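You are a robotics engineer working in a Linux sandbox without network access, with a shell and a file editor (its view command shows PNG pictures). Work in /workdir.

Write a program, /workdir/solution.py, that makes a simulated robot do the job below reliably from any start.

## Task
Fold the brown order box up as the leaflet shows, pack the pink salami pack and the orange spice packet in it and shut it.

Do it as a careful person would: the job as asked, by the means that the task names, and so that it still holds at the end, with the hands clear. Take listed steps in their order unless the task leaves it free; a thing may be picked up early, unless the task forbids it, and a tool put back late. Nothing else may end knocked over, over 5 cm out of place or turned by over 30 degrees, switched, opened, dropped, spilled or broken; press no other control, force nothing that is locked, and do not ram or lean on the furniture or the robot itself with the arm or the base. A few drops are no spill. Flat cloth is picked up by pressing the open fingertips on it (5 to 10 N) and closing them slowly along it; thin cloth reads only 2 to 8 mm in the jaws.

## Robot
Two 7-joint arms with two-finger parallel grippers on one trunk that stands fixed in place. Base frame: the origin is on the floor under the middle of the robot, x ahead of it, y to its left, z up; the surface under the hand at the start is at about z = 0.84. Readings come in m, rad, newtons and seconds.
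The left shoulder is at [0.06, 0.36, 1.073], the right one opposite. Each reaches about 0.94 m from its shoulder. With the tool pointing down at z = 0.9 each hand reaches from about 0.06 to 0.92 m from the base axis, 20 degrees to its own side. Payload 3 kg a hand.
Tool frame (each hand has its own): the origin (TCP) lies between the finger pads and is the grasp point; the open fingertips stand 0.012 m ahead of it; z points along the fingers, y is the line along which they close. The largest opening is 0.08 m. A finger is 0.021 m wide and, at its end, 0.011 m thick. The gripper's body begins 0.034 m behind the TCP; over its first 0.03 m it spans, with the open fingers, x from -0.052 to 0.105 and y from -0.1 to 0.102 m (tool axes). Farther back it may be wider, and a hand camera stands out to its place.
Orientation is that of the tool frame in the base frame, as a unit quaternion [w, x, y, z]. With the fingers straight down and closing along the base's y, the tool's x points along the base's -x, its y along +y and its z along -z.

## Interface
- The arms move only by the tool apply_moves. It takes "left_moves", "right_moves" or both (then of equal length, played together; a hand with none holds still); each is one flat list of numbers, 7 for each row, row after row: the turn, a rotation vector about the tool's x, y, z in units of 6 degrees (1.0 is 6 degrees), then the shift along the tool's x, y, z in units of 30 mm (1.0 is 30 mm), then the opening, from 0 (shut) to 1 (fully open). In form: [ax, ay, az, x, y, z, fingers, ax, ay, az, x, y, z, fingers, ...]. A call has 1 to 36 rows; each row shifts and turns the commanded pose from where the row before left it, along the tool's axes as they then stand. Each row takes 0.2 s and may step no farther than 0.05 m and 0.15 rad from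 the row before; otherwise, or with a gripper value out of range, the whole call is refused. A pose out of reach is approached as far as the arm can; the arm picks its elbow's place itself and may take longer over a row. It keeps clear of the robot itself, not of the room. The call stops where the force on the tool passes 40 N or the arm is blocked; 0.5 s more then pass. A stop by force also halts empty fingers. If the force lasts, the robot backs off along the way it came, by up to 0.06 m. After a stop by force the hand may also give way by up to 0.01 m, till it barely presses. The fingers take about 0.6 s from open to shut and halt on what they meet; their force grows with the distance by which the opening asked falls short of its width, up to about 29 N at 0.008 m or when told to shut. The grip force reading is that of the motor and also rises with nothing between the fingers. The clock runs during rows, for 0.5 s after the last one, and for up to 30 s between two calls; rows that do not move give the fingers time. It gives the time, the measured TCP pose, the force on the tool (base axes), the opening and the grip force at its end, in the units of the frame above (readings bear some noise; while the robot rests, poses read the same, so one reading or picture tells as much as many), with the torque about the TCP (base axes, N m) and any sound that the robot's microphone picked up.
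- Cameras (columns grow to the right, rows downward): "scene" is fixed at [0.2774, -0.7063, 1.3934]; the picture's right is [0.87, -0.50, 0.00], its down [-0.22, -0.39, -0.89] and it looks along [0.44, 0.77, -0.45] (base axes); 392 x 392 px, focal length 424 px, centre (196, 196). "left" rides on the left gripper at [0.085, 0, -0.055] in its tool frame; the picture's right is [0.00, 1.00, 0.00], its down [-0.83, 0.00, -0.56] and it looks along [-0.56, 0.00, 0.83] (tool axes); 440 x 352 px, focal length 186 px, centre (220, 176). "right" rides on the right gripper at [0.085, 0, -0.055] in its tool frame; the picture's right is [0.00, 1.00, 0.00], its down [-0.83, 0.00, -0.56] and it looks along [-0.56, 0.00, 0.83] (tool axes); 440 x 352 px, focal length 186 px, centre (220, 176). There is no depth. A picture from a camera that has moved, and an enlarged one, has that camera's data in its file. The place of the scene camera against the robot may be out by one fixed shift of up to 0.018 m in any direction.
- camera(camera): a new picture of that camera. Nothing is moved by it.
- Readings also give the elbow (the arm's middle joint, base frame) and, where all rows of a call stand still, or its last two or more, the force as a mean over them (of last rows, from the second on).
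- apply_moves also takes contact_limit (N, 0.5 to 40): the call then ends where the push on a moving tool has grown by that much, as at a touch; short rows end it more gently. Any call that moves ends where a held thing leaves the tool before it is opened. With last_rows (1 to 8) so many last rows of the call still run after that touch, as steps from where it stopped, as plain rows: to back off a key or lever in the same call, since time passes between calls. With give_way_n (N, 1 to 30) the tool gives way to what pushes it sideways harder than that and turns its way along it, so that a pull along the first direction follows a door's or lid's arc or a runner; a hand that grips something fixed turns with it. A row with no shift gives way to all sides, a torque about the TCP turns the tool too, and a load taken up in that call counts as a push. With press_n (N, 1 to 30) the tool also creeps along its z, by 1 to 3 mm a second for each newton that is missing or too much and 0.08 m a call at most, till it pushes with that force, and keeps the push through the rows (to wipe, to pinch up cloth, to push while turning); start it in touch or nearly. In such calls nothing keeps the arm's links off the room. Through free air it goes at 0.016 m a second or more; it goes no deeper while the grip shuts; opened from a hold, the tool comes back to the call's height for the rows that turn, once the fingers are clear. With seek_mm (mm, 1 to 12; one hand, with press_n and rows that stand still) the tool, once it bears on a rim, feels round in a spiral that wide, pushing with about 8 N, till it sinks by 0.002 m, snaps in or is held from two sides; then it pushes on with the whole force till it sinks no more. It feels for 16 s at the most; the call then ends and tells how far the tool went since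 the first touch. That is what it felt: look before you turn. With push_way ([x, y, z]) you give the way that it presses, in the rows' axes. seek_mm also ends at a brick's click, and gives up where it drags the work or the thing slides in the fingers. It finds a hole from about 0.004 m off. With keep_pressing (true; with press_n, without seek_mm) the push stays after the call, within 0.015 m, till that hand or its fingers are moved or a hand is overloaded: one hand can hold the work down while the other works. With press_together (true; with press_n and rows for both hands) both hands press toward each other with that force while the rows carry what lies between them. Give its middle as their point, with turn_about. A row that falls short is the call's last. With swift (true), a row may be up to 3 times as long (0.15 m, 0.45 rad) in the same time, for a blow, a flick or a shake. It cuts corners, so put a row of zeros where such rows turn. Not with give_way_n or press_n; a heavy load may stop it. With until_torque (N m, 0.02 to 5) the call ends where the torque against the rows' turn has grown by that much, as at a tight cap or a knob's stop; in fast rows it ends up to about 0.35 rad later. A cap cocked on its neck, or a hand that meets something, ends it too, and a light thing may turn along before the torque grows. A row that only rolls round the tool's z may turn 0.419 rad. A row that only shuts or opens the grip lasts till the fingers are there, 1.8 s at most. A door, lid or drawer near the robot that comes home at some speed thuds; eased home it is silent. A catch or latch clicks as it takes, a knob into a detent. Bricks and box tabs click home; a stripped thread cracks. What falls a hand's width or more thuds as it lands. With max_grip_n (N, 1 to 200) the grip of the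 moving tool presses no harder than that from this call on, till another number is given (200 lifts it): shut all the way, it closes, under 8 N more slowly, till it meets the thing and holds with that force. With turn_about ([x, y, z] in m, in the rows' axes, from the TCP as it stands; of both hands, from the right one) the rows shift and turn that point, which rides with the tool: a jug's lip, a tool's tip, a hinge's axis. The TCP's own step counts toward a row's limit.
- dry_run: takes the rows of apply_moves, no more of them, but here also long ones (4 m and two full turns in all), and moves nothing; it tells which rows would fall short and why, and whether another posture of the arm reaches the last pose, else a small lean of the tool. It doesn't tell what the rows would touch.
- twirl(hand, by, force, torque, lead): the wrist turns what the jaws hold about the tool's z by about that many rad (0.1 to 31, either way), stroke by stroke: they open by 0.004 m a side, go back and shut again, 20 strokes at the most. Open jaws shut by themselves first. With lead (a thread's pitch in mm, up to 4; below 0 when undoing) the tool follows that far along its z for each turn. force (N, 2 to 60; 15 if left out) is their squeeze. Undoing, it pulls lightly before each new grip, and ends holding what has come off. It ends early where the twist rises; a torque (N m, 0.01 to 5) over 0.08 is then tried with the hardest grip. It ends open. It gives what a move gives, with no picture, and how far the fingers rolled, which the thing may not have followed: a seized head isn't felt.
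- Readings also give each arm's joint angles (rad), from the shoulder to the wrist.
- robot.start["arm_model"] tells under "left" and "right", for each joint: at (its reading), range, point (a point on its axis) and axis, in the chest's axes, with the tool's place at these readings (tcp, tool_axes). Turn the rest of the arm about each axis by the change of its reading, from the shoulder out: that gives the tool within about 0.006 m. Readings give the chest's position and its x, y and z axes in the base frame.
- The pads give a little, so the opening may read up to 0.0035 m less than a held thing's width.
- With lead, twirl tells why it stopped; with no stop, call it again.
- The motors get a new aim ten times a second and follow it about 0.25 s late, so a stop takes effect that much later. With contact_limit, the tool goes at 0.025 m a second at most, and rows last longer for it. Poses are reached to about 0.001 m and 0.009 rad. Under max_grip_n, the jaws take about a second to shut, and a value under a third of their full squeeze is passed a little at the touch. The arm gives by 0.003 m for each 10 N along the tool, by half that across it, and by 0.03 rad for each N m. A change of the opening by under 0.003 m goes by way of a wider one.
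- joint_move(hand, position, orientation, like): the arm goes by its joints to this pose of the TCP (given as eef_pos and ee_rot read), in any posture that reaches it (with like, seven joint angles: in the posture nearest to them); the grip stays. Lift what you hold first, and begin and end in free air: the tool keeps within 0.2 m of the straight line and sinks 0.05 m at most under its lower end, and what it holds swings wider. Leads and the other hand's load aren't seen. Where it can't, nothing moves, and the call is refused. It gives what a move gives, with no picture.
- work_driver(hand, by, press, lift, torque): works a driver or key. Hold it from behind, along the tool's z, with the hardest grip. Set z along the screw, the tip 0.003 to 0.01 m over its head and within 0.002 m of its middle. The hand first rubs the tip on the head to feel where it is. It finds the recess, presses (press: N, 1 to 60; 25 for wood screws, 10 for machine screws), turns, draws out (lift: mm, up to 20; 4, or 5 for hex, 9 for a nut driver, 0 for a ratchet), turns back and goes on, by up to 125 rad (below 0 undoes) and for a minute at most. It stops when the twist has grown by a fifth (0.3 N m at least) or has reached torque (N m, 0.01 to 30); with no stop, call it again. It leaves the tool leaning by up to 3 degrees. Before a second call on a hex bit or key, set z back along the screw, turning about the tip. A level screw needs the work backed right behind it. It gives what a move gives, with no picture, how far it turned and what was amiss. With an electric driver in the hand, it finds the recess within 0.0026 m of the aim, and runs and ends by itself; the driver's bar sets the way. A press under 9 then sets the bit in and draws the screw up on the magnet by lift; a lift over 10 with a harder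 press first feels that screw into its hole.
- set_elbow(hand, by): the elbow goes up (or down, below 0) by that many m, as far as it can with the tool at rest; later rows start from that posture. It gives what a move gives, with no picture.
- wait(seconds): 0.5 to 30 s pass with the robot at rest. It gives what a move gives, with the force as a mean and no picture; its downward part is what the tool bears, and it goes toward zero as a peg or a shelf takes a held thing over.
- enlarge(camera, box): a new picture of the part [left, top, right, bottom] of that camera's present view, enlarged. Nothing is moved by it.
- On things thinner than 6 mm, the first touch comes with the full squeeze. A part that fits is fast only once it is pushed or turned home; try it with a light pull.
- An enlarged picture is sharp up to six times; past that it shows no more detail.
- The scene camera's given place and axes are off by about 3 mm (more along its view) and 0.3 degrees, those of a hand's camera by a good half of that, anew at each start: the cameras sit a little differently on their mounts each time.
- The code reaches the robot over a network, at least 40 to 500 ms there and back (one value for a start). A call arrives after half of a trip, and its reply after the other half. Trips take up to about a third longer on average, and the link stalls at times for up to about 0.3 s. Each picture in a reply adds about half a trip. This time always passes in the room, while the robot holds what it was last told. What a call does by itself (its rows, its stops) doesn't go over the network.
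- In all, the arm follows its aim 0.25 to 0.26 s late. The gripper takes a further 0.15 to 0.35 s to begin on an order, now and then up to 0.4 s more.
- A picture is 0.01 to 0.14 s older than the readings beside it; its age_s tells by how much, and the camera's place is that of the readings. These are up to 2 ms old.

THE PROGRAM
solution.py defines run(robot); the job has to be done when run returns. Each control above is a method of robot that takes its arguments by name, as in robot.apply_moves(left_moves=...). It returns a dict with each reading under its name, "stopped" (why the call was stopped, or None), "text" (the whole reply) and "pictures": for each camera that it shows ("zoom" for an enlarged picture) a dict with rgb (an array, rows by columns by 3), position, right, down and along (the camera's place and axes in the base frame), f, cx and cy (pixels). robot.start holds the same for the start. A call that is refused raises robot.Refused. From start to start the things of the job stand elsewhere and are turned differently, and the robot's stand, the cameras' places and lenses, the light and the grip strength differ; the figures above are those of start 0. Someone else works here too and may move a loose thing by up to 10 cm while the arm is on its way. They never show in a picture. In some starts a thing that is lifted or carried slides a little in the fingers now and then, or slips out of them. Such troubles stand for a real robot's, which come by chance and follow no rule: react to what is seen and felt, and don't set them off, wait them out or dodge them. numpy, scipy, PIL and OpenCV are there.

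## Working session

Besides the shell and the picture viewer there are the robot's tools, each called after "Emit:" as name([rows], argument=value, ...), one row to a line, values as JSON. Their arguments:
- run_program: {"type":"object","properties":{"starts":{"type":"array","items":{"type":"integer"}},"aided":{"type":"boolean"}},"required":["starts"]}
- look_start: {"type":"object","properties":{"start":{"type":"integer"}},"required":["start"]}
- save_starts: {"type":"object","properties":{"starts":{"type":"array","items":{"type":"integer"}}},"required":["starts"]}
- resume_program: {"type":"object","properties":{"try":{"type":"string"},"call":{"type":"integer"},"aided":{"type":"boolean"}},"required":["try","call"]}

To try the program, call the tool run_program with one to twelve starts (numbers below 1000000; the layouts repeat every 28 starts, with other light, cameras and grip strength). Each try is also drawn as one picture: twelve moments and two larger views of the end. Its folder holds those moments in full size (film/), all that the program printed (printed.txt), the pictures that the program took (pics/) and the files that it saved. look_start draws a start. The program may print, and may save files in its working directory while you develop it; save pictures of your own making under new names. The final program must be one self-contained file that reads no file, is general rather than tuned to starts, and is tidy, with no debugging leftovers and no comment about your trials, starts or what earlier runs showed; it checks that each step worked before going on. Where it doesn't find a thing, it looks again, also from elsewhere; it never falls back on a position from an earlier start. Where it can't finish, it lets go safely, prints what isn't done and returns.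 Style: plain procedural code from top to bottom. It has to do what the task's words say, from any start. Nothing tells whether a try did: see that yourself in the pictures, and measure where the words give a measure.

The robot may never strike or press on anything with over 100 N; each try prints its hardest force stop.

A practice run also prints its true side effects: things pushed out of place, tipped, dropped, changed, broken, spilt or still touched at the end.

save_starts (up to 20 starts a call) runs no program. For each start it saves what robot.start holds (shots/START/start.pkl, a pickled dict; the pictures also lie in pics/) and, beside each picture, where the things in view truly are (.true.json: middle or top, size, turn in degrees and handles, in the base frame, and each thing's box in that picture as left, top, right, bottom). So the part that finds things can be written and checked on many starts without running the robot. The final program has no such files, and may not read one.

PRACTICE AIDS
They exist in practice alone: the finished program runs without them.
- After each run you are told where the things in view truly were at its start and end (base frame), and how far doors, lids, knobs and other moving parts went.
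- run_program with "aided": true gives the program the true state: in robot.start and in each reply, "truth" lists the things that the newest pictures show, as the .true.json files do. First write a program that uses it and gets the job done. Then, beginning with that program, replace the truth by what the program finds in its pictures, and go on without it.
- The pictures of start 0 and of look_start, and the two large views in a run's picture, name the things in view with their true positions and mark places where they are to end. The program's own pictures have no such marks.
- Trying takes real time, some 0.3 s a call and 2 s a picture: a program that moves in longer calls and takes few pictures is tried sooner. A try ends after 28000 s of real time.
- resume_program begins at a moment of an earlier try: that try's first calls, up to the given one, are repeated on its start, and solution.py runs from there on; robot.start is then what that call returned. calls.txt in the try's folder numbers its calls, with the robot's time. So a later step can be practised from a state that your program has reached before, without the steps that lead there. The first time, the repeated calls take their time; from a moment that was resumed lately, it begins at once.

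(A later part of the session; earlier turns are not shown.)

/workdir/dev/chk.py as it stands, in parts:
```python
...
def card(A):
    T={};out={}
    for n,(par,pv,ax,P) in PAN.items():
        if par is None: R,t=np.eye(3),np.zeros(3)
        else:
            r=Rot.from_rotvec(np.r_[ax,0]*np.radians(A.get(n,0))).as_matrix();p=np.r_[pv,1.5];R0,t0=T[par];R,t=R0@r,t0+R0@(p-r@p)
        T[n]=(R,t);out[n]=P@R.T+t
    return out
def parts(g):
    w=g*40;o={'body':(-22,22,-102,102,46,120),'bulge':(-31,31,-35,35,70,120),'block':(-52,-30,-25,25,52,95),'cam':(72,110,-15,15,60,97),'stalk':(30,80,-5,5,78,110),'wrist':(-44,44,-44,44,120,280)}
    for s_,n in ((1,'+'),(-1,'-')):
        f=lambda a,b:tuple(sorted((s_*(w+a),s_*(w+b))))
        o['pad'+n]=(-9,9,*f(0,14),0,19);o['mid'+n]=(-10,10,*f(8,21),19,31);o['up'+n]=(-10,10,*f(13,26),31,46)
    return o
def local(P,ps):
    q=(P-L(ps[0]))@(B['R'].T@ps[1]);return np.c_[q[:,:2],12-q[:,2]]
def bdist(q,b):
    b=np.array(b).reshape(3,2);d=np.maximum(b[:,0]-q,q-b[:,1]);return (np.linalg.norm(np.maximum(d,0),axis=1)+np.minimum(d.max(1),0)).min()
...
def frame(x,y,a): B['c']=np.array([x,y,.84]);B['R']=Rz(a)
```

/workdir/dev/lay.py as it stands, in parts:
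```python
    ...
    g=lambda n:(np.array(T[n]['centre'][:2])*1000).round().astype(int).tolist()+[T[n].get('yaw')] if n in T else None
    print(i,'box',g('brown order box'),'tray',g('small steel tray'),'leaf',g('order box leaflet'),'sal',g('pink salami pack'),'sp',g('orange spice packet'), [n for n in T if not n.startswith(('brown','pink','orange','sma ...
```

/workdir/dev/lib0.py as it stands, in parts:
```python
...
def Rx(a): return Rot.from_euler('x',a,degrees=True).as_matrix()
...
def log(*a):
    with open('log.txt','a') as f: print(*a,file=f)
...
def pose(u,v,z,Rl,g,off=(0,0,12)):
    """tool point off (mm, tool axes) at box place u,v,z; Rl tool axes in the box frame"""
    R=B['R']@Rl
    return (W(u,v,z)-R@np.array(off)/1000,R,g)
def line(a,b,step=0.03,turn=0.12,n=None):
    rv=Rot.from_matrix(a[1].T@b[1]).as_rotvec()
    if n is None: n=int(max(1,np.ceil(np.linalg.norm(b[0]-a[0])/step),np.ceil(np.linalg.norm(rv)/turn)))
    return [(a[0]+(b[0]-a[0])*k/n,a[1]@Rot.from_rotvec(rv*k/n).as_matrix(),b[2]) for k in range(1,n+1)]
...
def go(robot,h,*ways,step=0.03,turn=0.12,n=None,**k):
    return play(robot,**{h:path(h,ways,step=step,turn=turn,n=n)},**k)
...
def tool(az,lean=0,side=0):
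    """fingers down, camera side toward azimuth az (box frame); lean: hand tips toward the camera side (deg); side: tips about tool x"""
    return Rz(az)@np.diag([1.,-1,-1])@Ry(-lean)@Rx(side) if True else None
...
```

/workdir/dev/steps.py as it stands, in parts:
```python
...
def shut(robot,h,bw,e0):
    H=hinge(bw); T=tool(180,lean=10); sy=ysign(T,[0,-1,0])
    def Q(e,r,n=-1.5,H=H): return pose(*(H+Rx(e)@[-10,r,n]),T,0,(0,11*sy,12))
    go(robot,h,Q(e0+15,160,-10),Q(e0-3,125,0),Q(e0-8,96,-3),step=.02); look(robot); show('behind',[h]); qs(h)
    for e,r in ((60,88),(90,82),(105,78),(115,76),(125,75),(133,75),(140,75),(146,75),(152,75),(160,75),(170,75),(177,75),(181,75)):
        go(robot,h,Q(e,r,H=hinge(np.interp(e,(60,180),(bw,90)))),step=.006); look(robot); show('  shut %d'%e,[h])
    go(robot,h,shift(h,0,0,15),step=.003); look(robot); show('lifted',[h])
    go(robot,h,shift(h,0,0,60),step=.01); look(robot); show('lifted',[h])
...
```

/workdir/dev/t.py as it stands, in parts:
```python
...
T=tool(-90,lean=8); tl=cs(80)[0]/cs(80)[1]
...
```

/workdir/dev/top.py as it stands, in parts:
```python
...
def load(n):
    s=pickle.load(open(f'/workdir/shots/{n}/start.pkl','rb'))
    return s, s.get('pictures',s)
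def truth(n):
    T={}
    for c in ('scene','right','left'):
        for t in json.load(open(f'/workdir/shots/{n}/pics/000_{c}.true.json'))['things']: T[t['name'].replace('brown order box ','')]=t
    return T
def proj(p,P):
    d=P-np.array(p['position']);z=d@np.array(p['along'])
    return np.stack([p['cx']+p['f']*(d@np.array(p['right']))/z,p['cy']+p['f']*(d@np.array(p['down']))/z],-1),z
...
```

View /workdir/tmp/a.png

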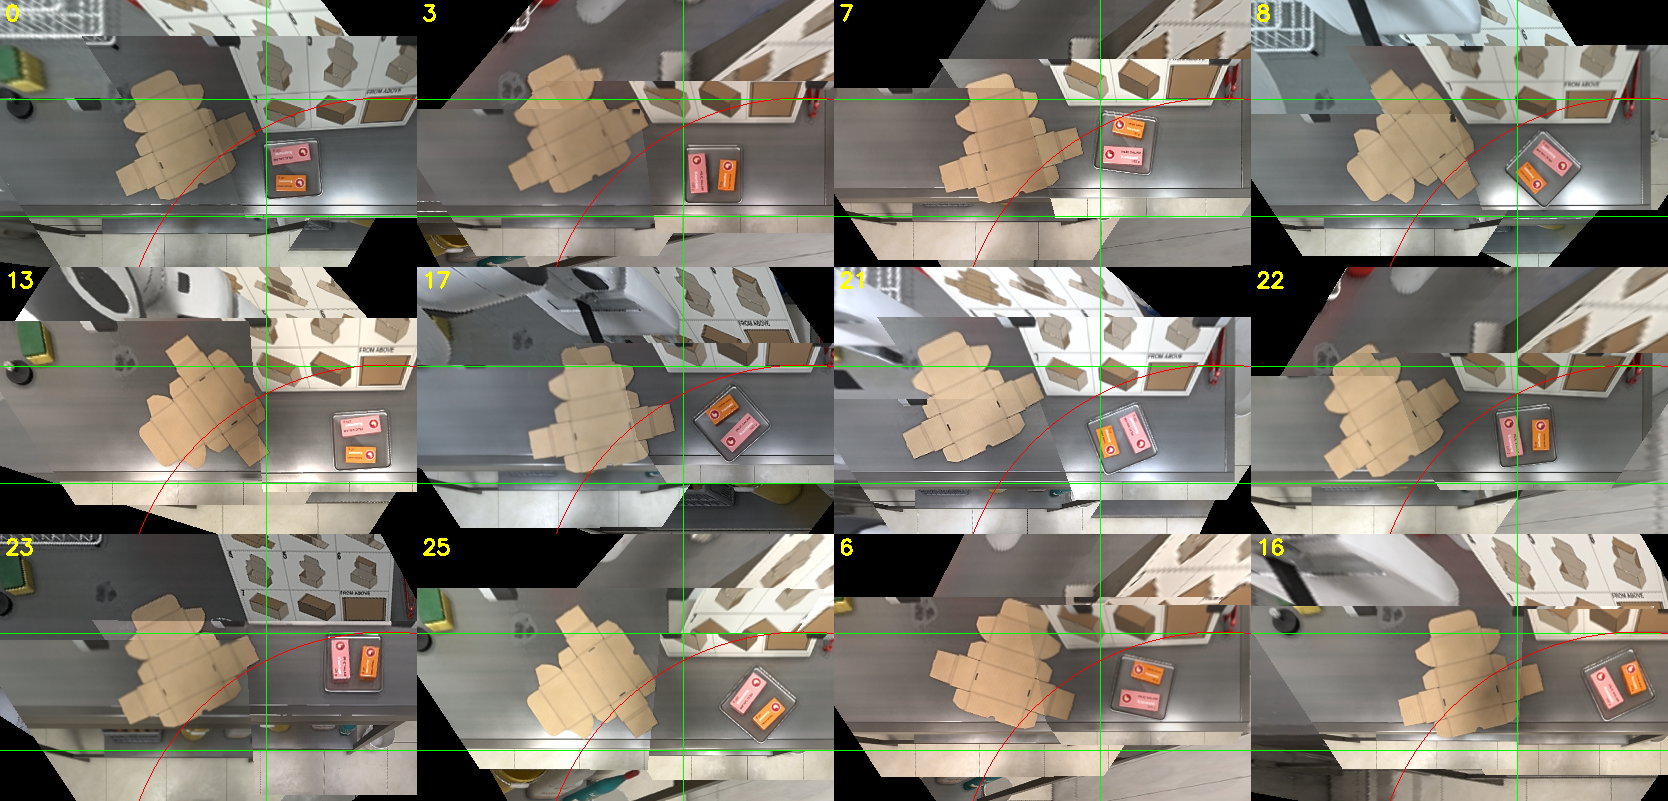

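```bash
cd /workdir/dev
cat > t_pack.py <<'E'
from chk import *
frame(.578,.176,-90)
base=dict(LOW=90,ROW=90,LWT=90,RWT=90,LIW=90,RIW=90,LFE=90,RFE=90,LBE=90,RBE=90,LLW=97,RLW=97,TF=55)
def clear(pts,ps):
    return min((bdist(local(P,ps),b),k,n) for n,P in pts.items() for k,b in parts(ps[2]).items())
for bw,fw,e in ((82,88,33),(82,90,40),(90,90,38),(82,88,25)):
    pts=card({**base,'BW':bw,'FW':fw,'LID':e-bw})
    pts={k:v for k,v in pts.items() if k in('FW','BW','LID','TF','RLW','LLW','RWT','LWT')}
    for tau in (0,5,10,15,20,25):
        best=None
        for z in range(22,60,2):
            c=max((clear(pts,pose(0,v,z,Rx(tau)@tool(0),54/80)),v) for v in range(0,28,2))
            if c[0][0]>4: best=(z,c);break
        print(bw,fw,e,'tau',tau,best)
E
python3 t_pack.py
```

```text
82 88 33 tau 0 (52, ((np.float64(4.750174306202853), 'body', 'LID'), 0))
82 88 33 tau 5 (44, ((np.float64(4.519307614759918), 'body', 'LID'), 6))
82 88 33 tau 10 (46, ((np.float64(4.797409201382607), 'mid+', 'FW'), 8))
82 88 33 tau 15 (52, ((np.float64(5.333667833502206), 'pad-', 'LID'), 10))
82 88 33 tau 20 (52, ((np.float64(4.027898418677729), 'up+', 'FW'), 16))
82 88 33 tau 25 (52, ((np.float64(4.647387326444324), 'up+', 'FW'), 20))
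82 90 40 tau 0 None
82 90 40 tau 5 (52, ((np.float64(4.299583118331867), 'pad+', 'FW'), 0))
82 90 40 tau 10 (52, ((np.float64(4.387662880148647), 'pad-', 'BW'), 10))
82 90 40 tau 15 (54, ((np.float64(4.309791471410059), 'pad-', 'BW'), 12))
82 90 40 tau 20 (56, ((np.float64(5.429963433743382), 'pad-', 'LID'), 18))
82 90 40 tau 25 (54, ((np.float64(4.747454457200757), 'pad-', 'LID'), 22))
90 90 38 tau 0 None
90 90 38 tau 5 (54, ((np.float64(4.473894603827183), 'pad+', 'FW'), 0))
90 90 38 tau 10 (56, ((np.float64(4.086730868744318), 'pad-', 'BW'), 2))
90 90 38 tau 15 None
90 90 38 tau 20 (58, ((np.float64(5.177335176869823), 'pad-', 'LID'), 12))
90 90 38 tau 25 None
82 88 25 tau 0 (46, ((np.float64(4.296799649649899), 'mid-', 'BW'), 4))
82 88 25 tau 5 (42, ((np.float64(4.2758162229249095), 'mid-', 'BW'), 6))
82 88 25 tau 10 (46, ((np.float64(4.797409201382607), 'mid+', 'FW'), 8))
82 88 25 tau 15 (52, ((np.float64(5.3336678335022105), 'pad-', 'BW'), 10))
82 88 25 tau 20 (52, ((np.float64(4.027898418677729), 'up+', 'FW'), 16))
82 88 25 tau 25 (52, ((np.float64(5.005391243947621), 'pad-', 'BW'), 22))
```

```bash
cd /workdir/dev; cat > t_pack.py <<'E'
from chk import *
import chk
frame(.578,.176,-90)
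base=dict(LOW=90,ROW=90,LWT=90,RWT=90,LIW=90,RIW=90,LFE=90,RFE=90,LBE=90,RBE=90,LLW=97,RLW=97,TF=55)
def parts2(g):
    o={k:v for k,v in parts(g).items() if k[:-1] not in('pad','mid','up')};w=g*40
    for s_,n in ((1,'+'),(-1,'-')):
        for h in range(0,46,3):
            o['f%d'%h+n]=(-10,10,*sorted((s_*w,s_*(w+np.interp(h+1.5,[0,19,32,44],[11,14,26,26])))),h,h+3)
    return o
def clear(pts,ps):
    return min((round(bdist(q,b)-1.5,1),k,n) for n,P in pts.items() for q in [local(P,ps)] for k,b in parts2(ps[2]).items())
for bw,fw,e in ((82,88,33),(82,90,40),(90,90,38)):
    pts=card({**base,'BW':bw,'FW':fw,'LID':e-bw})
    pts={k:v for k,v in pts.items() if k in('FW','BW','LID','TF','RLW','LLW','RWT')}
    for lean,u in ((23,-30),(15,-20)):
      for tau in (5,10,15):
        best=None
        for z in range(36,66,2):
            c=max((clear(pts,pose(u,v,z,Rx(tau)@tool(0,lean),53/80)),v) for v in range(0,18,2))
            if c[0][0]>2.5: best=(z,c);break
        print(bw,fw,e,'lean',lean,'tau',tau,best)
E
python3 t_pack.py | sed 's/np.float64//g'
```

```text
82 88 33 lean 23 tau 5 (54, (((3.2), 'cam', 'RWT'), 0))
82 88 33 lean 23 tau 10 (56, (((3.7), 'cam', 'RWT'), 10))
82 88 33 lean 23 tau 15 (58, (((4.2), 'cam', 'RWT'), 12))
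82 88 33 lean 15 tau 5 (50, (((3.1), 'f24+', 'FW'), 2))
82 88 33 lean 15 tau 10 (48, (((2.7), 'f0-', 'BW'), 12))
82 88 33 lean 15 tau 15 (54, (((3.4), 'f30+', 'FW'), 12))
82 90 40 lean 23 tau 5 (62, (((3.3), 'body', 'LID'), 0))
82 90 40 lean 23 tau 10 (56, (((3.2), 'f24+', 'FW'), 6))
82 90 40 lean 23 tau 15 (58, (((3.8), 'f30+', 'FW'), 12))
82 90 40 lean 15 tau 5 (56, (((2.9), 'body', 'LID'), 0))
82 90 40 lean 15 tau 10 (52, (((2.9), 'f27+', 'FW'), 8))
82 90 40 lean 15 tau 15 (56, (((4.1), 'f30+', 'FW'), 12))
90 90 38 lean 23 tau 5 None
90 90 38 lean 23 tau 10 (58, (((3.1), 'f0-', 'BW'), 4))
90 90 38 lean 23 tau 15 (60, (((2.6), 'f24+', 'FW'), 6))
90 90 38 lean 15 tau 5 (60, (((2.6), 'body', 'LID'), 0))
90 90 38 lean 15 tau 10 (56, (((3.4), 'f3-', 'BW'), 4))
90 90 38 lean 15 tau 15 (60, (((4.2), 'f24+', 'FW'), 6))
```

```bash
cd /workdir; cat > dev/p1_model.py <<'E'
"""Fold the order box, pack the salami and the spice packet in it, and shut it.

Lengths are in mm, angles in degrees, forces in N. The box frame has its origin on the counter
under the middle of the box's base; u runs to the right, v toward the lid and z up. A hand pose
is (place, axes, opening) in the robot's base frame.
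"""
import cv2
import numpy as np
from scipy.spatial.transform import Rotation

LEFT, RIGHT = -1, 1
BOTH = (LEFT, RIGHT)
NAME = {LEFT: 'left', RIGHT: 'right'}
SHOULDER = {LEFT: np.array([60., 360.]), RIGHT: np.array([60., -360.])}
CAMERA_PLACE = np.array([85., 0., -55.])
UP = np.array([0., 0., 1.])
CARD = 3.0

state = {}      # the box's place and crease angles, and the errors of the cameras' mounts
scene = {}      # the counter, the tray and the leaflet
reading = {}    # the robot's newest readings
aim = {}        # the pose that each hand was last told to take
sounds = []     # all that the microphone has heard
done = set()    # the parts of the job that have been checked


class Failed(Exception):
    """A step did not have the effect that it should."""


def require(condition, trouble):
    if not condition:
        raise Failed(trouble)


# ---------------------------------------------------------------- geometry

def cos(angle):
    return np.cos(np.radians(angle))


def sin(angle):
    return np.sin(np.radians(angle))


def bearing(vector):
    return np.degrees(np.arctan2(vector[1], vector[0]))


def turned(spin):
    """The rotation matrix of a rotation vector."""
    return cv2.Rodrigues(np.radians(np.array(spin, float)))[0]


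def rot_x(angle):
    return turned([angle, 0, 0])


def rot_y(angle):
    return turned([0, angle, 0])


def rot_z(angle):
    return turned([0, 0, angle])


def spin_between(axes, other_axes):
    return Rotation.from_matrix(axes.T @ other_axes).as_rotvec(degrees=True)


def tool(azimuth, lean=0):
    """Tool axes with the fingers down and the camera toward `azimuth`, leaning toward the camera."""
    return rot_z(azimuth) @ np.diag([1., -1., -1.]) @ rot_y(-lean)


def box_origin():
    return np.array([state['x'], state['y'], scene['height']])


def to_box(point):
    return (point - box_origin()) @ rot_z(state['yaw'])


def put(point, axes, opening=0, spot=(0, 0, 12)):
    """The pose that brings `spot` of the tool (the fingertips) to `point` of the box frame."""
    frame = rot_z(state['yaw'])
    return box_origin() + frame @ point - frame @ axes @ spot, frame @ axes, opening


def backed_off(pose, distance, rise=0):
    place, axes, opening = pose
    return place - distance * axes[:, 2] + rise * UP, axes, opening


def shifted(hand, shift):
    """The hand's present aim, shifted along the box's axes."""
    place, axes, opening = aim[hand]
    return place + rot_z(state['yaw']) @ shift, axes, opening


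# ---------------------------------------------------------------- the box

def mirrored(half):
    return half + [(-u, v) for u, v in half[::-1]]


def make_panels():
    """For each panel of the blank: its parent, a point and the axis of its crease, and its outline."""
    ear = [(85, 49.5), (124, 49.5), (127.5, 53), (127.5, 88.5), (102, 103.5), (85, 104.5)]
    wing = [(77, 109), (90, 112), (100, 117), (110, 125), (120, 136), (128, 147), (128, 172), (77, 190)]
    tuck = [(72, 197), (72, 229), (70.3, 237.4), (65.6, 244.6), (58.4, 249.3), (50, 251)]
    inner = [(156.1, 44), (216, 41.5), (216, 10), (219, 9), (219, -9), (216, -10), (216, -41.5), (156.1, -44)]
    panels = {
        'base': (None, (0, 0), (0, 0), mirrored([(88.3, -46.4), (88.3, 46.4)])),
        'front wall': ('base', (0, -46.4), (-1, 0), mirrored([(85, -46.4), (85, -107.5), (12, -107.5), (7, -100)])),
        'back wall': ('base', (0, 46.4), (1, 0), mirrored([(85, 46.4), (85, 107.3)])),
        'lid': ('back wall', (0, 107.3), (1, 0), mirrored([(77, 107.3), (77, 197)])),
        'tuck': ('lid', (0, 197), (1, 0), mirrored(tuck))}
    for side in BOTH:
        for name, parent, crease, outline in (
                ('front ear', 'front wall', 84.9, [(u, -v) for u, v in ear]),
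                ('back ear', 'back wall', 84.9, ear),
                ('wing', 'lid', 77, wing),
                ('outer wall', 'base', 88.3, [(88.3, 48), (149.3, 48), (149.3, -48), (88.3, -48)]),
                ('wall top', ('outer wall', side), 149.3, [(149.3, 48), (156.1, 44), (156.1, -44), (149.3, -48)]),
                ('inner wall', ('wall top', side), 156.1, inner)):
            panels[name, side] = (parent, (side * crease, 0), (0, -side), [(side * u, v) for u, v in outline])
    return panels


def make_rim():
    """Points along all panels' outlines: their panel's number, their place and the outline's direction."""
    numbers, places, directions = [], [], []
    for number, (_, _, _, outline) in enumerate(PANELS.values()):
        corners = np.c_[outline, np.zeros(len(outline))]
        for start, end in zip(corners, np.roll(corners, -1, 0)):
            length = np.linalg.norm(end - start)
            for along in np.arange(2.5, length - 2, 4):
                numbers.append(number)
                places.append(start + (end - start) * along / length)
                directions.append((end - start) / length)
    return np.array(numbers), np.array(places), np.array(directions)


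PANELS = make_panels()
CREASES = [name for name in PANELS if name != 'base']
RIM_PANEL, RIM_PLACE, RIM_DIRECTION = make_rim()


def panel_frames(guess):
    """For each panel the rotation and the shift that take points of the flat blank into the base frame."""
    frames = {'base': (rot_z(guess['yaw']), np.array([guess['x'], guess['y'], scene['height']]))}
    for name in CREASES:
        parent, crease, axis, _ = PANELS[name]
        axes, origin = frames[parent]
        fold = turned(guess[name] * np.array([*axis, 0]))
        pivot = np.array([*crease, CARD / 2])
        frames[name] = (axes @ fold, origin + axes @ (pivot - fold @ pivot))
    return frames


def card_point(name, u, v):
    """Where a point of a panel now is, in the box frame."""
    axes, origin = panel_frames(state)[name]
    return to_box(origin + axes @ [u, v, CARD / 2])


def lid_hinge(back_wall):
    return np.array([0, 46.4 + 61 * cos(back_wall), 1.5 + 61 * sin(back_wall)])


E
cat > dev/p2_vision.py <<'E'
# ---------------------------------------------------------------- pictures

def colour_shares(rgb):
    """The shares of red, green and blue in each pixel, with the picture's colour cast taken out."""
    pixels = cv2.GaussianBlur(rgb.astype(np.float32), (0, 0), 0.6) + 2
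    shares = pixels / pixels.sum(2, keepdims=True)
    grey = np.full(3, 1 / 3)
    for limit in (0.07, 0.03):
        grey = np.median(shares[np.abs(shares - grey).max(2) < limit], axis=0)
    pixels /= 3 * grey.astype(np.float32)
    return pixels, pixels / pixels.sum(2, keepdims=True)


def make_view(picture, hand):
    """A picture with its camera's data, and its masks of the card and of the two packets."""
    pixels, shares = colour_shares(picture['rgb'])
    red, green, blue = np.moveaxis(shares, 2, 0)
    warmth = red - blue
    hue = (green - blue) / np.maximum(warmth, 1e-3)
    return {'hand': hand, 'place': np.array(picture['position']) * 1000,
            'axes': np.array([picture['right'], picture['down'], picture['along']]).T,
            'focal': picture['f'], 'centre': np.array([picture['cx'], picture['cy']]) - 0.5,
            'brightness': pixels.mean(2), 'tint': pixels[..., 0] - pixels[..., 2],
            'card': ((warmth > 0.085) & (warmth < 0.36) & (hue > 0.3) & (hue < 0.85)).astype(np.uint8),
            'salami pack': ((red - green > 0.09) & (hue < 0.15)).astype(np.uint8),
            'spice packet': ((warmth > 0.36) & (hue > 0.2) & (hue < 0.7)).astype(np.uint8)}


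def camera_frame(view, guess):
    error = [guess['mount', view['hand'], k] for k in range(6)]
    return view['place'] + view['axes'] @ error[:3], view['axes'] @ turned(error[3:])


def project(view, points, guess):
    place, axes = camera_frame(view, guess)
    local = (points - place) @ axes
    return view['centre'] + view['focal'] * local[..., :2] / np.maximum(local[..., 2:], 20)


def unproject(view, pixels, height):
    """The places of pixels on the level plane `height` above the counter."""
    place, axes = camera_frame(view, state)
    rays = np.c_[(pixels - view['centre']) / view['focal'], np.ones(len(pixels))] @ axes.T
    return place + rays * (scene['height'] + height - place[2]) / np.minimum(rays[:, 2:], -0.05)


def sample(image, pixels):
    pixels = pixels.astype(np.float32)
    return cv2.remap(image, pixels[..., 0], pixels[..., 1], cv2.INTER_LINEAR, borderMode=cv2.BORDER_REPLICATE)


def blobs(mask, least=30):
    """The pixels of each patch of a mask, the largest patch first."""
    count, labels, stats, _ = cv2.connectedComponentsWithStats(mask)
    order = sorted(range(1, count), key=lambda k: -stats[k, cv2.CC_STAT_AREA])
    return [np.argwhere(labels == k)[:, ::-1] for k in order if stats[k, cv2.CC_STAT_AREA] >= least]


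def silhouette(view, guess):
    """The mask that the box would give in a view."""
    mask = np.zeros_like(view['card'])
    for name, (axes, origin) in panel_frames(guess).items():
        outline = PANELS[name][3]
        for face in (0, CARD):
            corners = project(view, np.c_[outline, np.full(len(outline), face)] @ axes.T + origin, guess)
            cv2.fillPoly(mask, [np.round(corners * 8).astype(np.int32)], 1, shift=3)
    return mask


def mismatch(views, guess):
    """The pixels in which the pictures differ from the guessed box, as a share of the box's."""
    masks = [silhouette(view, guess) for view in views]
    wrong = sum(np.count_nonzero(mask != view['card']) for mask, view in zip(masks, views))
    return wrong / max(1, sum(np.count_nonzero(view['card']) for view in views))


def covered(views):
    """The share of the box's silhouette in which the pictures do show card."""
    masks = [silhouette(view, state) for view in views]
    shown = sum(np.count_nonzero(mask & view['card']) for mask, view in zip(masks, views))
    return shown / max(1, sum(np.count_nonzero(mask) for mask in masks))


def rim_points(guess, chosen, places):
    axes, origins = (np.array(part)[RIM_PANEL[chosen]] for part in zip(*panel_frames(guess).values()))
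    return np.einsum('nij,nj->ni', axes, places) + origins


def match_edges(view, reach):
    """Pair points on the silhouette's border with the card's nearest edge in the picture."""
    chosen = np.tile(np.arange(len(RIM_PANEL)), 2)
    lower, upper, ahead = (project(view, rim_points(state, chosen, RIM_PLACE[chosen] + step), state)
                           for step in (0, CARD * UP, RIM_DIRECTION[chosen]))
    normal = (ahead - lower)[:, ::-1] * [1, -1] * np.repeat([[1], [-1]], len(RIM_PANEL), 0)
    normal /= np.linalg.norm(normal, axis=1, keepdims=True) + 1e-9
    on_top = np.sum((upper - lower) * normal, axis=1) > 0
    pixel = np.where(on_top[:, None], upper, lower)
    places = RIM_PLACE[chosen] + np.outer(on_top, CARD * UP)

    beyond = pixel[:, None] + normal[:, None] * np.array([[2], [3.5], [5]])
    in_sight = np.all((pixel > 4) & (pixel < np.array(view['card'].shape[::-1]) - 5), axis=1)
    border = in_sight & ~sample(silhouette(view, state), beyond).any(1)

    steps = np.arange(-reach - 2, reach + 2.1, 0.5)
    card = sample(view['card'], pixel[:, None] + normal[:, None] * steps[:, None]) > 0
    ends = card[:, 1:-4] & card[:, 2:-3] & ~card[:, 3:-2] & ~card[:, 5:]
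    offset = steps[2:-3][np.argmin(np.where(ends, np.abs(steps[2:-3]), np.inf), axis=1)]

    steps = np.arange(-2.5, 2.6, 0.5)
    tint = sample(view['tint'], pixel[:, None] + normal[:, None] * (offset[:, None] + steps)[..., None])
    fall = np.maximum(-np.diff(tint), 0) ** 2 + 1e-9
    offset = offset + fall @ (steps[1:] - 0.25) / fall.sum(1)
    keep = border & ends.any(1)
    return chosen[keep], places[keep], normal[keep], (pixel + normal * offset[:, None])[keep]


def edge_errors(views, matches, guess):
    return np.concatenate([
        np.sum((project(view, rim_points(guess, chosen, places), guess) - seen) * normal, axis=1) + guess['blur']
        for view, (chosen, places, normal, seen) in zip(views, matches)])


def fit_edges(views, spreads, reaches=(16, 12, 8, 5, 4, 3, 2, 2)):
    """Move the entries of the state that `spreads` names till the box's outline lies on the edges seen."""
    keys, spread = list(spreads), np.array(list(spreads.values()), float)
    start = np.array([state[key] for key in keys])
    for reach in reaches:
        matches = [match_edges(view, reach) for view in views]
        errors = edge_errors(views, matches, state)
        require(len(errors) > 40, 'the box is not in sight')
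        slopes = np.array([edge_errors(views, matches, {**state, key: state[key] + 0.05}) - errors
                           for key in keys]).T / 0.05
        now = np.array([state[key] for key in keys])
        change = np.zeros(len(keys))
        for _ in range(4):
            weighted = slopes.T / (1 + ((errors + slopes @ change) / (0.25 * reach)) ** 2) ** 2
            change = np.linalg.solve(weighted @ slopes + np.diag(spread ** -2),
                                     (start - now) * spread ** -2 - weighted @ errors)
        state.update(zip(keys, now + change))


def search_place(views, turns):
    """Find the box anew, wherever the largest patch of card is."""
    patches = blobs(views[0]['card'], 500)
    require(patches, 'the box is not in sight')
    middle = unproject(views[0], patches[0], 10).mean(0)
    guesses = [dict(state)]
    for turn in turns:
        guess = {**state, 'x': middle[0], 'y': middle[1], 'yaw': state['yaw'] + turn}
        for _ in range(3):
            pixels = np.argwhere(silhouette(views[0], guess))[:, ::-1]
            if len(pixels):
                shift = middle - unproject(views[0], pixels, 10).mean(0)
                guess.update(x=guess['x'] + shift[0], y=guess['y'] + shift[1])
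        guesses.append(guess)
    state.update(min(guesses, key=lambda guess: mismatch(views, guess)))


def fit_box(views, expected):
    """Measure the box's place and folds; `expected` holds the angles that the last step should have left."""
    before = {name: state[name] for name in expected}
    state.update(expected)
    if covered(views) < 0.75:
        search_place(views, range(-30, 31, 6))
    for name, angle in expected.items():
        angles = np.arange(min(angle, before[name]) - 12, max(angle, before[name]) + 13, 4)
        state[name] = min(angles, key=lambda a: mismatch(views, {**state, name: a}) + 5e-5 * abs(a - angle))
    loose = [name for name in CREASES if state[name] != 0 and name not in done]
    fit_edges(views, {'x': 20, 'y': 20, 'yaw': 10, **dict.fromkeys(loose, 4)})
    require(covered(views) > 0.6, 'the box does not look as it should')


def find_packet(view, name, length, width):
    """The middle of a packet's top and the bearing of its long side, or None."""
    mask = cv2.morphologyEx(view[name], cv2.MORPH_CLOSE, np.ones((5, 5), np.uint8))
    for pixels in blobs(mask):
        points = unproject(view, pixels, PACKET_TOP)[:, :2].astype(np.float32)
        middle, sides, angle = cv2.minAreaRect(points)
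        if abs(max(sides) - length) < 14 and abs(min(sides) - width) < 14:
            return np.array(middle), angle + 90 * (sides[1] > sides[0])
    return None


def find_counter_edge(view):
    """The counter's bearing, and its front edge's distance along that, from a view straight over it."""
    eye = camera_frame(view, state)[0]
    across, along = np.meshgrid(np.arange(-300, 40, 2.), np.arange(-240, 241, 8.))
    best = (0, 0, 0)
    for angle in np.arange(-60, 60.1, 0.5):
        points = np.dstack([across, along, 0 * along]) @ rot_z(angle).T + [eye[0], eye[1], scene['height']]
        light = np.log(sample(view['brightness'], project(view, points, state)))
        floor = np.minimum.reduce([light[:, 21 - k:-3 - k] for k in (0, 5, 10, 15, 20)])
        step = np.clip(floor - light[:, 24:], 0, 0.6).mean(0)
        best = max(best, (step.max(), angle, (eye @ rot_z(angle))[0] + across[0, 22 + step.argmax()] + 1))
    require(best[0] > 0.25, "the counter's edge is not in sight")
    return best[1:]


E
cat > dev/t_vis.py <<'E'
import pickle,json,sys,time
exec(open('/workdir/dev/p1_model.py').read()+open('/workdir/dev/p2_vision.py').read())
from top import load,truth
PACKET_TOP=21
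def init():
    state.clear(); state.update(dict.fromkeys(CREASES,0),x=600,y=200,yaw=-90,blur=0); scene['height']=840
    state.update({('mount',h,k):0 for h in BOTH for k in range(6)})
if __name__=='__main__':
  ims=[]
  for n in range(28):
    s,pics=load(n);T=truth(n);init();t0=time.time()
    v=make_view(pics['left'],LEFT); vr=make_view(pics['right'],RIGHT)
    try:
        search_place([v],range(-180,180,8)); a=(state['x'],state['y'],state['yaw']); fit_edges([v],dict(x=30,y=30,yaw=10,blur=1))
    except Failed as e: print(n,e); continue
    b=T['brown order box']
    try: e=np.round(find_counter_edge(vr),1)
    except Failed: e=None
    pk=[]
    for nm,tn,l,w in (('salami pack','pink salami pack',110,48),('spice packet','orange spice packet',85,46)):
        r=find_packet(vr,nm,l,w); pk.append(None if r is None else (np.round(r[0]-np.array(T[tn]['centre'][:2])*1000).tolist(),round((r[1]-T[tn]['yaw']+90)%180-90)))
    print(n,'coarse',np.round([a[0]-state['x'],a[1]-state['y'],a[2]-state['yaw']]),'err',np.round([state['x']-b['centre'][0]*1000,state['y']-b['centre'][1]*1000,(state['yaw']-b['yaw']+180)%360-180,state['blur']],1),'cov %.2f'%covered([v]),'edge',e,pk,'%.1fs'%(time.time()-t0))
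E
cd dev; python3 t_vis.py
```

```text
0 coarse [ 3. -4.  3.] err [ 0.7 -1.3 -0.1 -0.3] cov 0.95 edge [  0.  533.1] [([-2.0, -2.0], 1), ([-0.0, -3.0], 1)] 1.4s
1 coarse [25. 12. -5.] err [-2.8  2.3 -0.3  0.8] cov 0.98 edge None [None, ([-7.0, -4.0], 1)] 1.4s
2 coarse [-1.  0. -1.] err [ 0.3 -0.3  0.3 -0. ] cov 0.94 edge [  0.  531.5] [([-3.0, -0.0], 0), ([-6.0, -1.0], 0)] 1.4s
3 coarse [ 1. -1.  1.] err [ 0.4 -1.1 -0.1  0.6] cov 0.98 edge [  0.  532.4] [([-2.0, -3.0], 1), ([-3.0, -3.0], 0)] 1.4s
4 coarse [ 2.  3. -4.] err [ 0.3 -1.3 -0.4  0.1] cov 0.97 edge None [([-9.0, 1.0], 0), ([-11.0, 0.0], 0)] 1.6s
5 coarse [ 1.  3. -4.] err [ 2.7 -0.3 -0.4 -0.2] cov 0.97 edge [  0.  536.4] [([-1.0, 3.0], -1), None] 1.4s
6 coarse [ 2.  2. -2.] err [ 1.7 -0.2  0.4 -0.1] cov 0.95 edge [  0.  585.1] [([-1.0, -1.0], 0), None] 1.3s
7 coarse [-2.  2. -4.] err [ 1.7 -2.7 -0.1  0.1] cov 0.96 edge [  0.  584.5] [([-1.0, -1.0], 0), None] 1.3s
8 coarse [-2. -0. -3.] err [-0.5  2.4  0.2  0. ] cov 0.96 edge [5.000e-01 5.321e+02] [([-2.0, 2.0], 0), ([-1.0, 2.0], 1)] 1.3s
9 coarse [-0. -2.  1.] err [-1.   0.8 -0.1 -0.2] cov 0.94 edge [  0.  473.7] [([-2.0, 1.0], 0), None] 1.4s
10 coarse [-0. -1. -1.] err [-0.2 -0.5  0.4 -0.4] cov 0.93 edge None [([-5.0, -3.0], 1), None] 1.3s
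11 coarse [ 0. -0. -2.] err [3.3 0.8 0.  0.2] cov 0.97 edge [  0.  489.7] [([1.0, 2.0], -1), ([-0.0, 1.0], 0)] 1.6s
12 coarse [-0.  1. -3.] err [-2.9  0.6  0.1 -0.4] cov 0.92 edge None [([143.0, -203.0], -82), ([-5.0, 3.0], 0)] 1.4s
13 coarse [ 1. -1. -2.] err [ 1.8 -0.9 -0.  -0.2] cov 0.96 edge [5.000e-01 5.307e+02] [None, None] 1.6s
14 coarse [-0. -2.  0.] err [ 0.  -0.3 -0.3  0. ] cov 0.96 edge [  0.  463.7] [([-5.0, -1.0], -1), ([-7.0, -2.0], -1)] 1.4s
15 coarse [ 0. -2.  0.] err [ 1.7 -3.7 -0.4  0.1] cov 0.96 edge [  0.  538.9] [([-3.0, 0.0], 0), ([-0.0, -0.0], -1)] 1.3s
16 coarse [ 0.  1. -2.] err [-1.5  1.   0.1 -0.2] cov 0.96 edge [  0.  518.3] [([-5.0, 0.0], 0), ([-5.0, 3.0], -1)] 1.4s
17 coarse [-2. -0.  1.] err [3.2 0.3 0.4 0.7] cov 0.98 edge [  0.  583.1] [([0.0, -1.0], 1), ([-2.0, -3.0], -1)] 1.4s
18 coarse [-1. -3.  2.] err [-0.8 -3.6 -0.3 -0.2] cov 0.93 edge [  0.  537.2] [([4.0, -1.0], 0), ([4.0, -1.0], 0)] 1.3s
19 coarse [ 0. -1. -1.] err [ 0.6 -1.3 -0.3  0.7] cov 0.98 edge [  0. 530.] [([-8.0, -0.0], 1), ([-5.0, -0.0], -1)] 1.5s
20 coarse [ 1. -0. -1.] err [-1.   0.1  0.1 -0.5] cov 0.93 edge [  0.  535.3] [([-2.0, 1.0], 0), ([1.0, -2.0], -1)] 1.3s
21 coarse [-0. -6.  3.] err [ 0.6 -1.4  0.2 -0.4] cov 0.91 edge [  0.  533.7] [([-3.0, -1.0], -1), None] 1.3s
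22 coarse [ 3. -4.  3.] err [4.8 1.9 0.  0.3] cov 0.96 edge [  0.  533.1] [([-1.0, -2.0], 0), ([-3.0, -1.0], -1)] 1.3s
23 coarse [-1. -1.  2.] err [-0.4 -1.8  0.1  0.3] cov 0.96 edge None [([-6.0, -2.0], -1), ([-12.0, 3.0], 1)] 1.4s
24 coarse [ 2. -3.  1.] err [-2.1 -2.1 -0.4 -0.4] cov 0.94 edge [  0.  531.1] [([-5.0, 1.0], 0), ([-2.0, -0.0], -1)] 1.3s
25 coarse [ 2.  0. -1.] err [-0.2  1.8 -0.5 -0.3] cov 0.95 edge [  0.  485.9] [([-7.0, 4.0], 0), None] 1.4s
26 coarse [ 1. -3.  2.] err [ 0.7 -0.9 -0.3  0.3] cov 0.97 edge None [None, None] 1.4s
27 coarse [ 1. -1. -1.] err [ 1.9 -0.5 -0.3  0.1] cov 0.97 edge [  0.  455.4] [None, None] 1.5s
```

```bash
cd /workdir; cat > dev/p3_motion.py <<'E'
# ---------------------------------------------------------------- moving the hands

def note(reply):
    """Keep a reply's readings and sounds."""
    for hand in BOTH:
        name = NAME[hand]
        if name + '_eef_pos' in reply:
            w, x, y, z = reply[name + '_ee_rot']
            reading[hand] = {'place': np.array(reply[name + '_eef_pos']) * 1000,
                             'axes': Rotation.from_quat([x, y, z, w]).as_matrix(),
                             'opening': reply[name + '_gripper_width'] * 1000,
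                             'force': np.array(reply.get(name + '_mean force', reply[name + '_ft_force']))}
    sounds.extend(line for line in reply['text'].split('\n') if line.startswith('heard'))
    return reply


def resync(hand):
    """Take the hand's aim from its readings; under load the arm stands short of its aim."""
    now = reading[hand]
    give = now['force'] * [0.15, 0.15, 0.4] if np.linalg.norm(now['force']) > 3 else 0
    aim[hand] = (now['place'] - give, now['axes'], aim[hand][2])


def move(robot, hand, *poses, step=30, swing=7, slack=12, **options):
    """Take a hand through poses, in straight rows of at most `step` mm and `swing` degrees."""
    rows = []
    for place, axes, opening in poses:
        start, start_axes, _ = aim[hand]
        spin = spin_between(start_axes, axes)
        count = int(np.ceil(max(1, np.linalg.norm(place - start) / step, np.linalg.norm(spin) / swing)))
        for k in range(count):
            shift = (place - start) / count @ start_axes @ turned(spin * k / count)
            rows.append([*spin / count / 6, *shift / 30, opening / 80])
        aim[hand] = (place, axes, opening)
    for first in range(0, len(rows), 36):
        numbers = [float(number) for row in rows[first:first + 36] for number in row]
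        reply = note(robot.apply_moves(**{NAME[hand] + '_moves': numbers}, **options))
        if reply['stopped']:
            break
    miss = np.linalg.norm(reading[hand]['place'] - aim[hand][0])
    short = 'out of reach' in reply['text']
    if reply['stopped'] or short:
        resync(hand)
    elif 'press_n' in options:
        axes = aim[hand][1]
        resync(hand)
        aim[hand] = (aim[hand][0], axes, aim[hand][2])
    require(not reply['stopped'], f"the {NAME[hand]} hand was stopped: {reply['stopped']}")
    require(not short or miss < slack, f'the {NAME[hand]} hand cannot reach its place')


def move_exactly(robot, hand, pose):
    """Go to a nearby pose in free air, and take out what the arm misses it by."""
    for _ in range(3):
        move(robot, hand, pose, step=15)
        if abs(reading[hand]['place'][2] - pose[0][2]) < 0.4:
            break
        resync(hand)


def swing_to(robot, hand, pose, posture):
    """Go to a pose by the joints, in the arm's posture that is nearest to the given one."""
    x, y, z, w = Rotation.from_matrix(pose[1]).as_quat().tolist()
    note(robot.joint_move(hand=NAME[hand], position=(pose[0] / 1000).tolist(), orientation=[w, x, y, z], like=posture))
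    resync(hand)


def grip(robot, hand, opening, **options):
    move(robot, hand, (*aim[hand][:2], opening), **options)


def push(robot, hand, force, way, *poses, **options):
    """Run through poses, or stand, while pushing steadily along `way` of the box frame."""
    way = (rot_z(state['yaw']) @ way @ aim[hand][1]).tolist()
    move(robot, hand, *(poses or [aim[hand]] * 8), press_n=force, push_way=way, **options)


def push_till_felt(robot, hand, force, way, **options):
    for _ in range(3):
        push(robot, hand, force, way, **options)
        if -reading[hand]['force'] @ rot_z(state['yaw']) @ way > 0.6 * force:
            return
    raise Failed(f'the {NAME[hand]} hand did not meet the card')


def bear_down(robot, hand, force):
    """Press down, and keep pressing while the other hand works."""
    push_till_felt(robot, hand, force, -UP, keep_pressing=True)


def ease_off(robot, hand):
    resync(hand)
    move(robot, hand, (reading[hand]['place'], *aim[hand][1:]))


def pinch(robot, hand, what):
    grip(robot, hand, 0, max_grip_n=200)
    require(0.8 < reading[hand]['opening'] < 6, f'the {NAME[hand]} hand did not get hold of the {what}')


def carry(robot, hand, goal):
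    """Slide the box, which the hand holds, to a goal (x, y, yaw) on the counter."""
    place, axes, opening = aim[hand]
    point, axes = to_box(place), rot_z(-state['yaw']) @ axes
    state.update(zip(('x', 'y', 'yaw'), goal))
    move(robot, hand, put(point, axes, opening, (0, 0, 0)), step=10, swing=3.5)


# ---------------------------------------------------------------- looking

def view_pose(target, azimuth, distance, height):
    """The pose whose camera has `target` in the clear part of its picture, from that side and height."""
    eye = target + [distance * cos(azimuth), distance * sin(azimuth), height]
    axes = tool(azimuth, bearing([height, distance]) - 20)
    return eye - axes @ CAMERA_PLACE, axes, 80


def take_view(robot, hand, pose=None):
    if pose is not None:
        resync(hand)
        move(robot, hand, pose, step=45, swing=8, slack=150)
    return make_view(note(robot.camera(camera=NAME[hand]))['pictures'][NAME[hand]], hand)


def watch_pose(hand):
    """Where a hand waits, high on its own side of the box, with the whole box in sight."""
    return view_pose(put([0, 20, 60], np.eye(3), spot=(0, 0, 0))[0], state['yaw'] + 90 - 90 * hand, 280, 320)


def withdraw(robot, hand):
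    resync(hand)
    move(robot, hand, watch_pose(hand), step=45, swing=8, slack=150)


def look(robot, hands, expected=None):
    """Withdraw the given hands and measure the box with their cameras."""
    fit_box([take_view(robot, hand, watch_pose(hand)) for hand in hands], expected or {})


def blank_middle():
    return put([0, BLANK_MIDDLE[1], 0], np.eye(3), spot=(0, 0, 0))[0]


def look_at_blank(robot):
    fit_box([take_view(robot, LEFT, view_pose(blank_middle(), 180 + scene['bearing'], 150, 380))], {})


def find_blank(robot):
    """Find the flat blank: from where the hands stand, else from above several places."""
    tries = [(LEFT, None), (RIGHT, None)]
    tries += [(LEFT, view_pose(np.array([x, y, scene['height']]), 180, 150, 400))
              for x, y in ((650, 250), (650, 0), (600, 500), (350, 650))]
    for hand, pose in tries:
        try:
            views = [take_view(robot, hand, pose)]
            search_place(views, range(-180, 180, 8))
            fit_edges(views, {'x': 30, 'y': 30, 'yaw': 10})
            if covered(views) > 0.85:
                return
        except Failed:
            continue
    raise Failed('the flat box was not found')


def search_packet(robot, name):
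    """Find a packet from above: where it was last seen, else about the right of the box."""
    places = [scene[name]] if name in scene else []
    places += [box_origin()[:2] + rot_z(scene['bearing'])[:2, :2] @ shift
               for shift in ((0, -380), (0, -520), (0, -220), (0, -80))]
    for place in places:
        view = take_view(robot, RIGHT, view_pose(np.array([*place, scene['height']]), 200, 60, 320))
        found = find_packet(view, name, *PACKETS[name])
        if found:
            scene[name] = found[0]
            return view, found
    raise Failed(f'the {name} was not found')


def survey(robot):
    """Find the blank, the packets on their tray, the leaflet and the counter's edge and height."""
    find_blank(robot)
    middle = blank_middle()
    view = take_view(robot, LEFT, view_pose(middle - [70, 0, 0], 100, 120, 330))
    scene['bearing'], scene['edge'] = find_counter_edge(view)
    frame = rot_z(scene['bearing'])

    for name, size in PACKETS.items():
        found = find_packet(take_view(robot, RIGHT), name, *size)
        scene[name] = found[0] if found else search_packet(robot, name)[1][0]
    tray = np.mean([scene[name] for name in PACKETS], axis=0)
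    scene['tray'] = tray @ frame[:2, :2]

    # The leaflet stands behind the tray, and is known by its brown drawings.
    view = take_view(robot, RIGHT, view_pose(np.array([*tray, scene['height']]) + frame @ [90, 30, 0], 180, 170, 330))
    box_mask = cv2.dilate(silhouette(view, state), np.ones((11, 11), np.uint8))
    drawings = [unproject(view, pixels, 0) @ frame for pixels in blobs(view['card'] & ~box_mask, 150)]
    low = [p for p in drawings if 230 < p[:, 0].min() - scene['edge'] < 340 and p[:, 1].max() < scene['tray'][1] + 330]
    leftmost = max(low, key=lambda p: p[:, 1].max(), default=None)
    scene['leaflet'] = (np.array([leftmost[:, 0].min() - 35, leftmost[:, 1].max() + 25]) if low
                        else np.array([scene['edge'] + 240, scene['tray'][1] + 300]))

    look_at_blank(robot)
    axes = rot_z(-state['yaw']) @ tool(180)
    move(robot, LEFT, put([-30, 0, 60], axes), put([-30, 0, 15], axes), step=45)
    push_till_felt(robot, LEFT, 6, -UP)
    scene['height'] = reading[LEFT]['place'][2] - 12 - CARD
    move(robot, LEFT, shifted(LEFT, [0, 0, 40]))


def calibrate(robot):
    """Measure how the cameras sit on the hands, from views of the flat blank from several sides."""
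    views = []
    for hand, azimuths in ((RIGHT, (200, 255, 310)), (LEFT, (225, 160, 95))):
        for azimuth in azimuths:
            distance = 150 if hand == LEFT else 230
            views.append(take_view(robot, hand, view_pose(blank_middle(), azimuth + scene['bearing'], distance, 330)))
        withdraw(robot, hand)
    mounts = {('mount', hand, k): 2.5 if k < 3 else 0.3 for hand in BOTH for k in range(6)}
    fit_edges(views, {'x': 20, 'y': 20, 'yaw': 10, 'blur': 1, **mounts})
    require(covered(views) > 0.8, 'the flat box does not look as it should')


E
cat > dev/p4_steps.py <<'E'
# ---------------------------------------------------------------- laying the blank ready

def counter_goal(inward, along, yaw):
    """The (x, y, yaw) of a place given from the counter's edge."""
    x, y, _ = rot_z(scene['bearing']) @ [scene['edge'] + inward, along, 0]
    return x, y, yaw + scene['bearing']


def work_line(tray_room):
    """How far along the counter the box is worked on: clear of tray and leaflet, within both arms' reach."""
    shoulder = SHOULDER[RIGHT] @ rot_z(scene['bearing'])[:2, :2]
    within_reach = shoulder[1] + np.sqrt(max(0, 745 ** 2 - (scene['edge'] + 70 - shoulder[0]) ** 2))
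    return max(scene['tray'][1] + tray_room, scene['leaflet'][1] + 40, within_reach)


def work_place(tray_room):
    return counter_goal(np.clip(578 - scene['edge'], 58, 80), work_line(tray_room), -90)


def crowding(points):
    """How far the worst of some points on the counter comes into the room of the tray or the leaflet."""
    points = points @ rot_z(scene['bearing'])[:2, :2]
    tray = 125 - np.linalg.norm(points - scene['tray'], axis=1)
    leaflet = np.minimum(points[:, 0] - scene['leaflet'][0], scene['leaflet'][1] - points[:, 1]) + 10
    return max(0, tray.max(), leaflet.max())


def slid(place, edge, way, distance):
    """Where the flat blank gets from `place` when a finger pushes at a point of its edge."""
    lever = edge - BLANK_MIDDLE
    moment = lever[0] * way[1] - lever[1] * way[0]
    travel = distance / (1 + (moment / BLANK_RADIUS) ** 2)
    turn = np.degrees(travel * moment / BLANK_RADIUS ** 2)
    before, between, after = (rot_z(place[2] + turn * share)[:2, :2] for share in (0, 0.5, 1))
    return (*(place[:2] + before @ BLANK_MIDDLE + between @ way * travel - after @ BLANK_MIDDLE), place[2] + turn)


def on_blank(place, points):
    return np.array(place[:2]) + points @ rot_z(place[2])[:2, :2].T


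def choose_push(place, goal):
    """The push (edge point, way, distance) that brings the blank nearest to its goal, or None."""
    def danger(place):
        inward = on_blank(place, BLANK_MIDDLE) @ rot_z(scene['bearing'])[:2, 0] - scene['edge']
        return crowding(on_blank(place, RIM_PLACE[::4, :2])) + max(0, 60 - inward)

    def cost(place):
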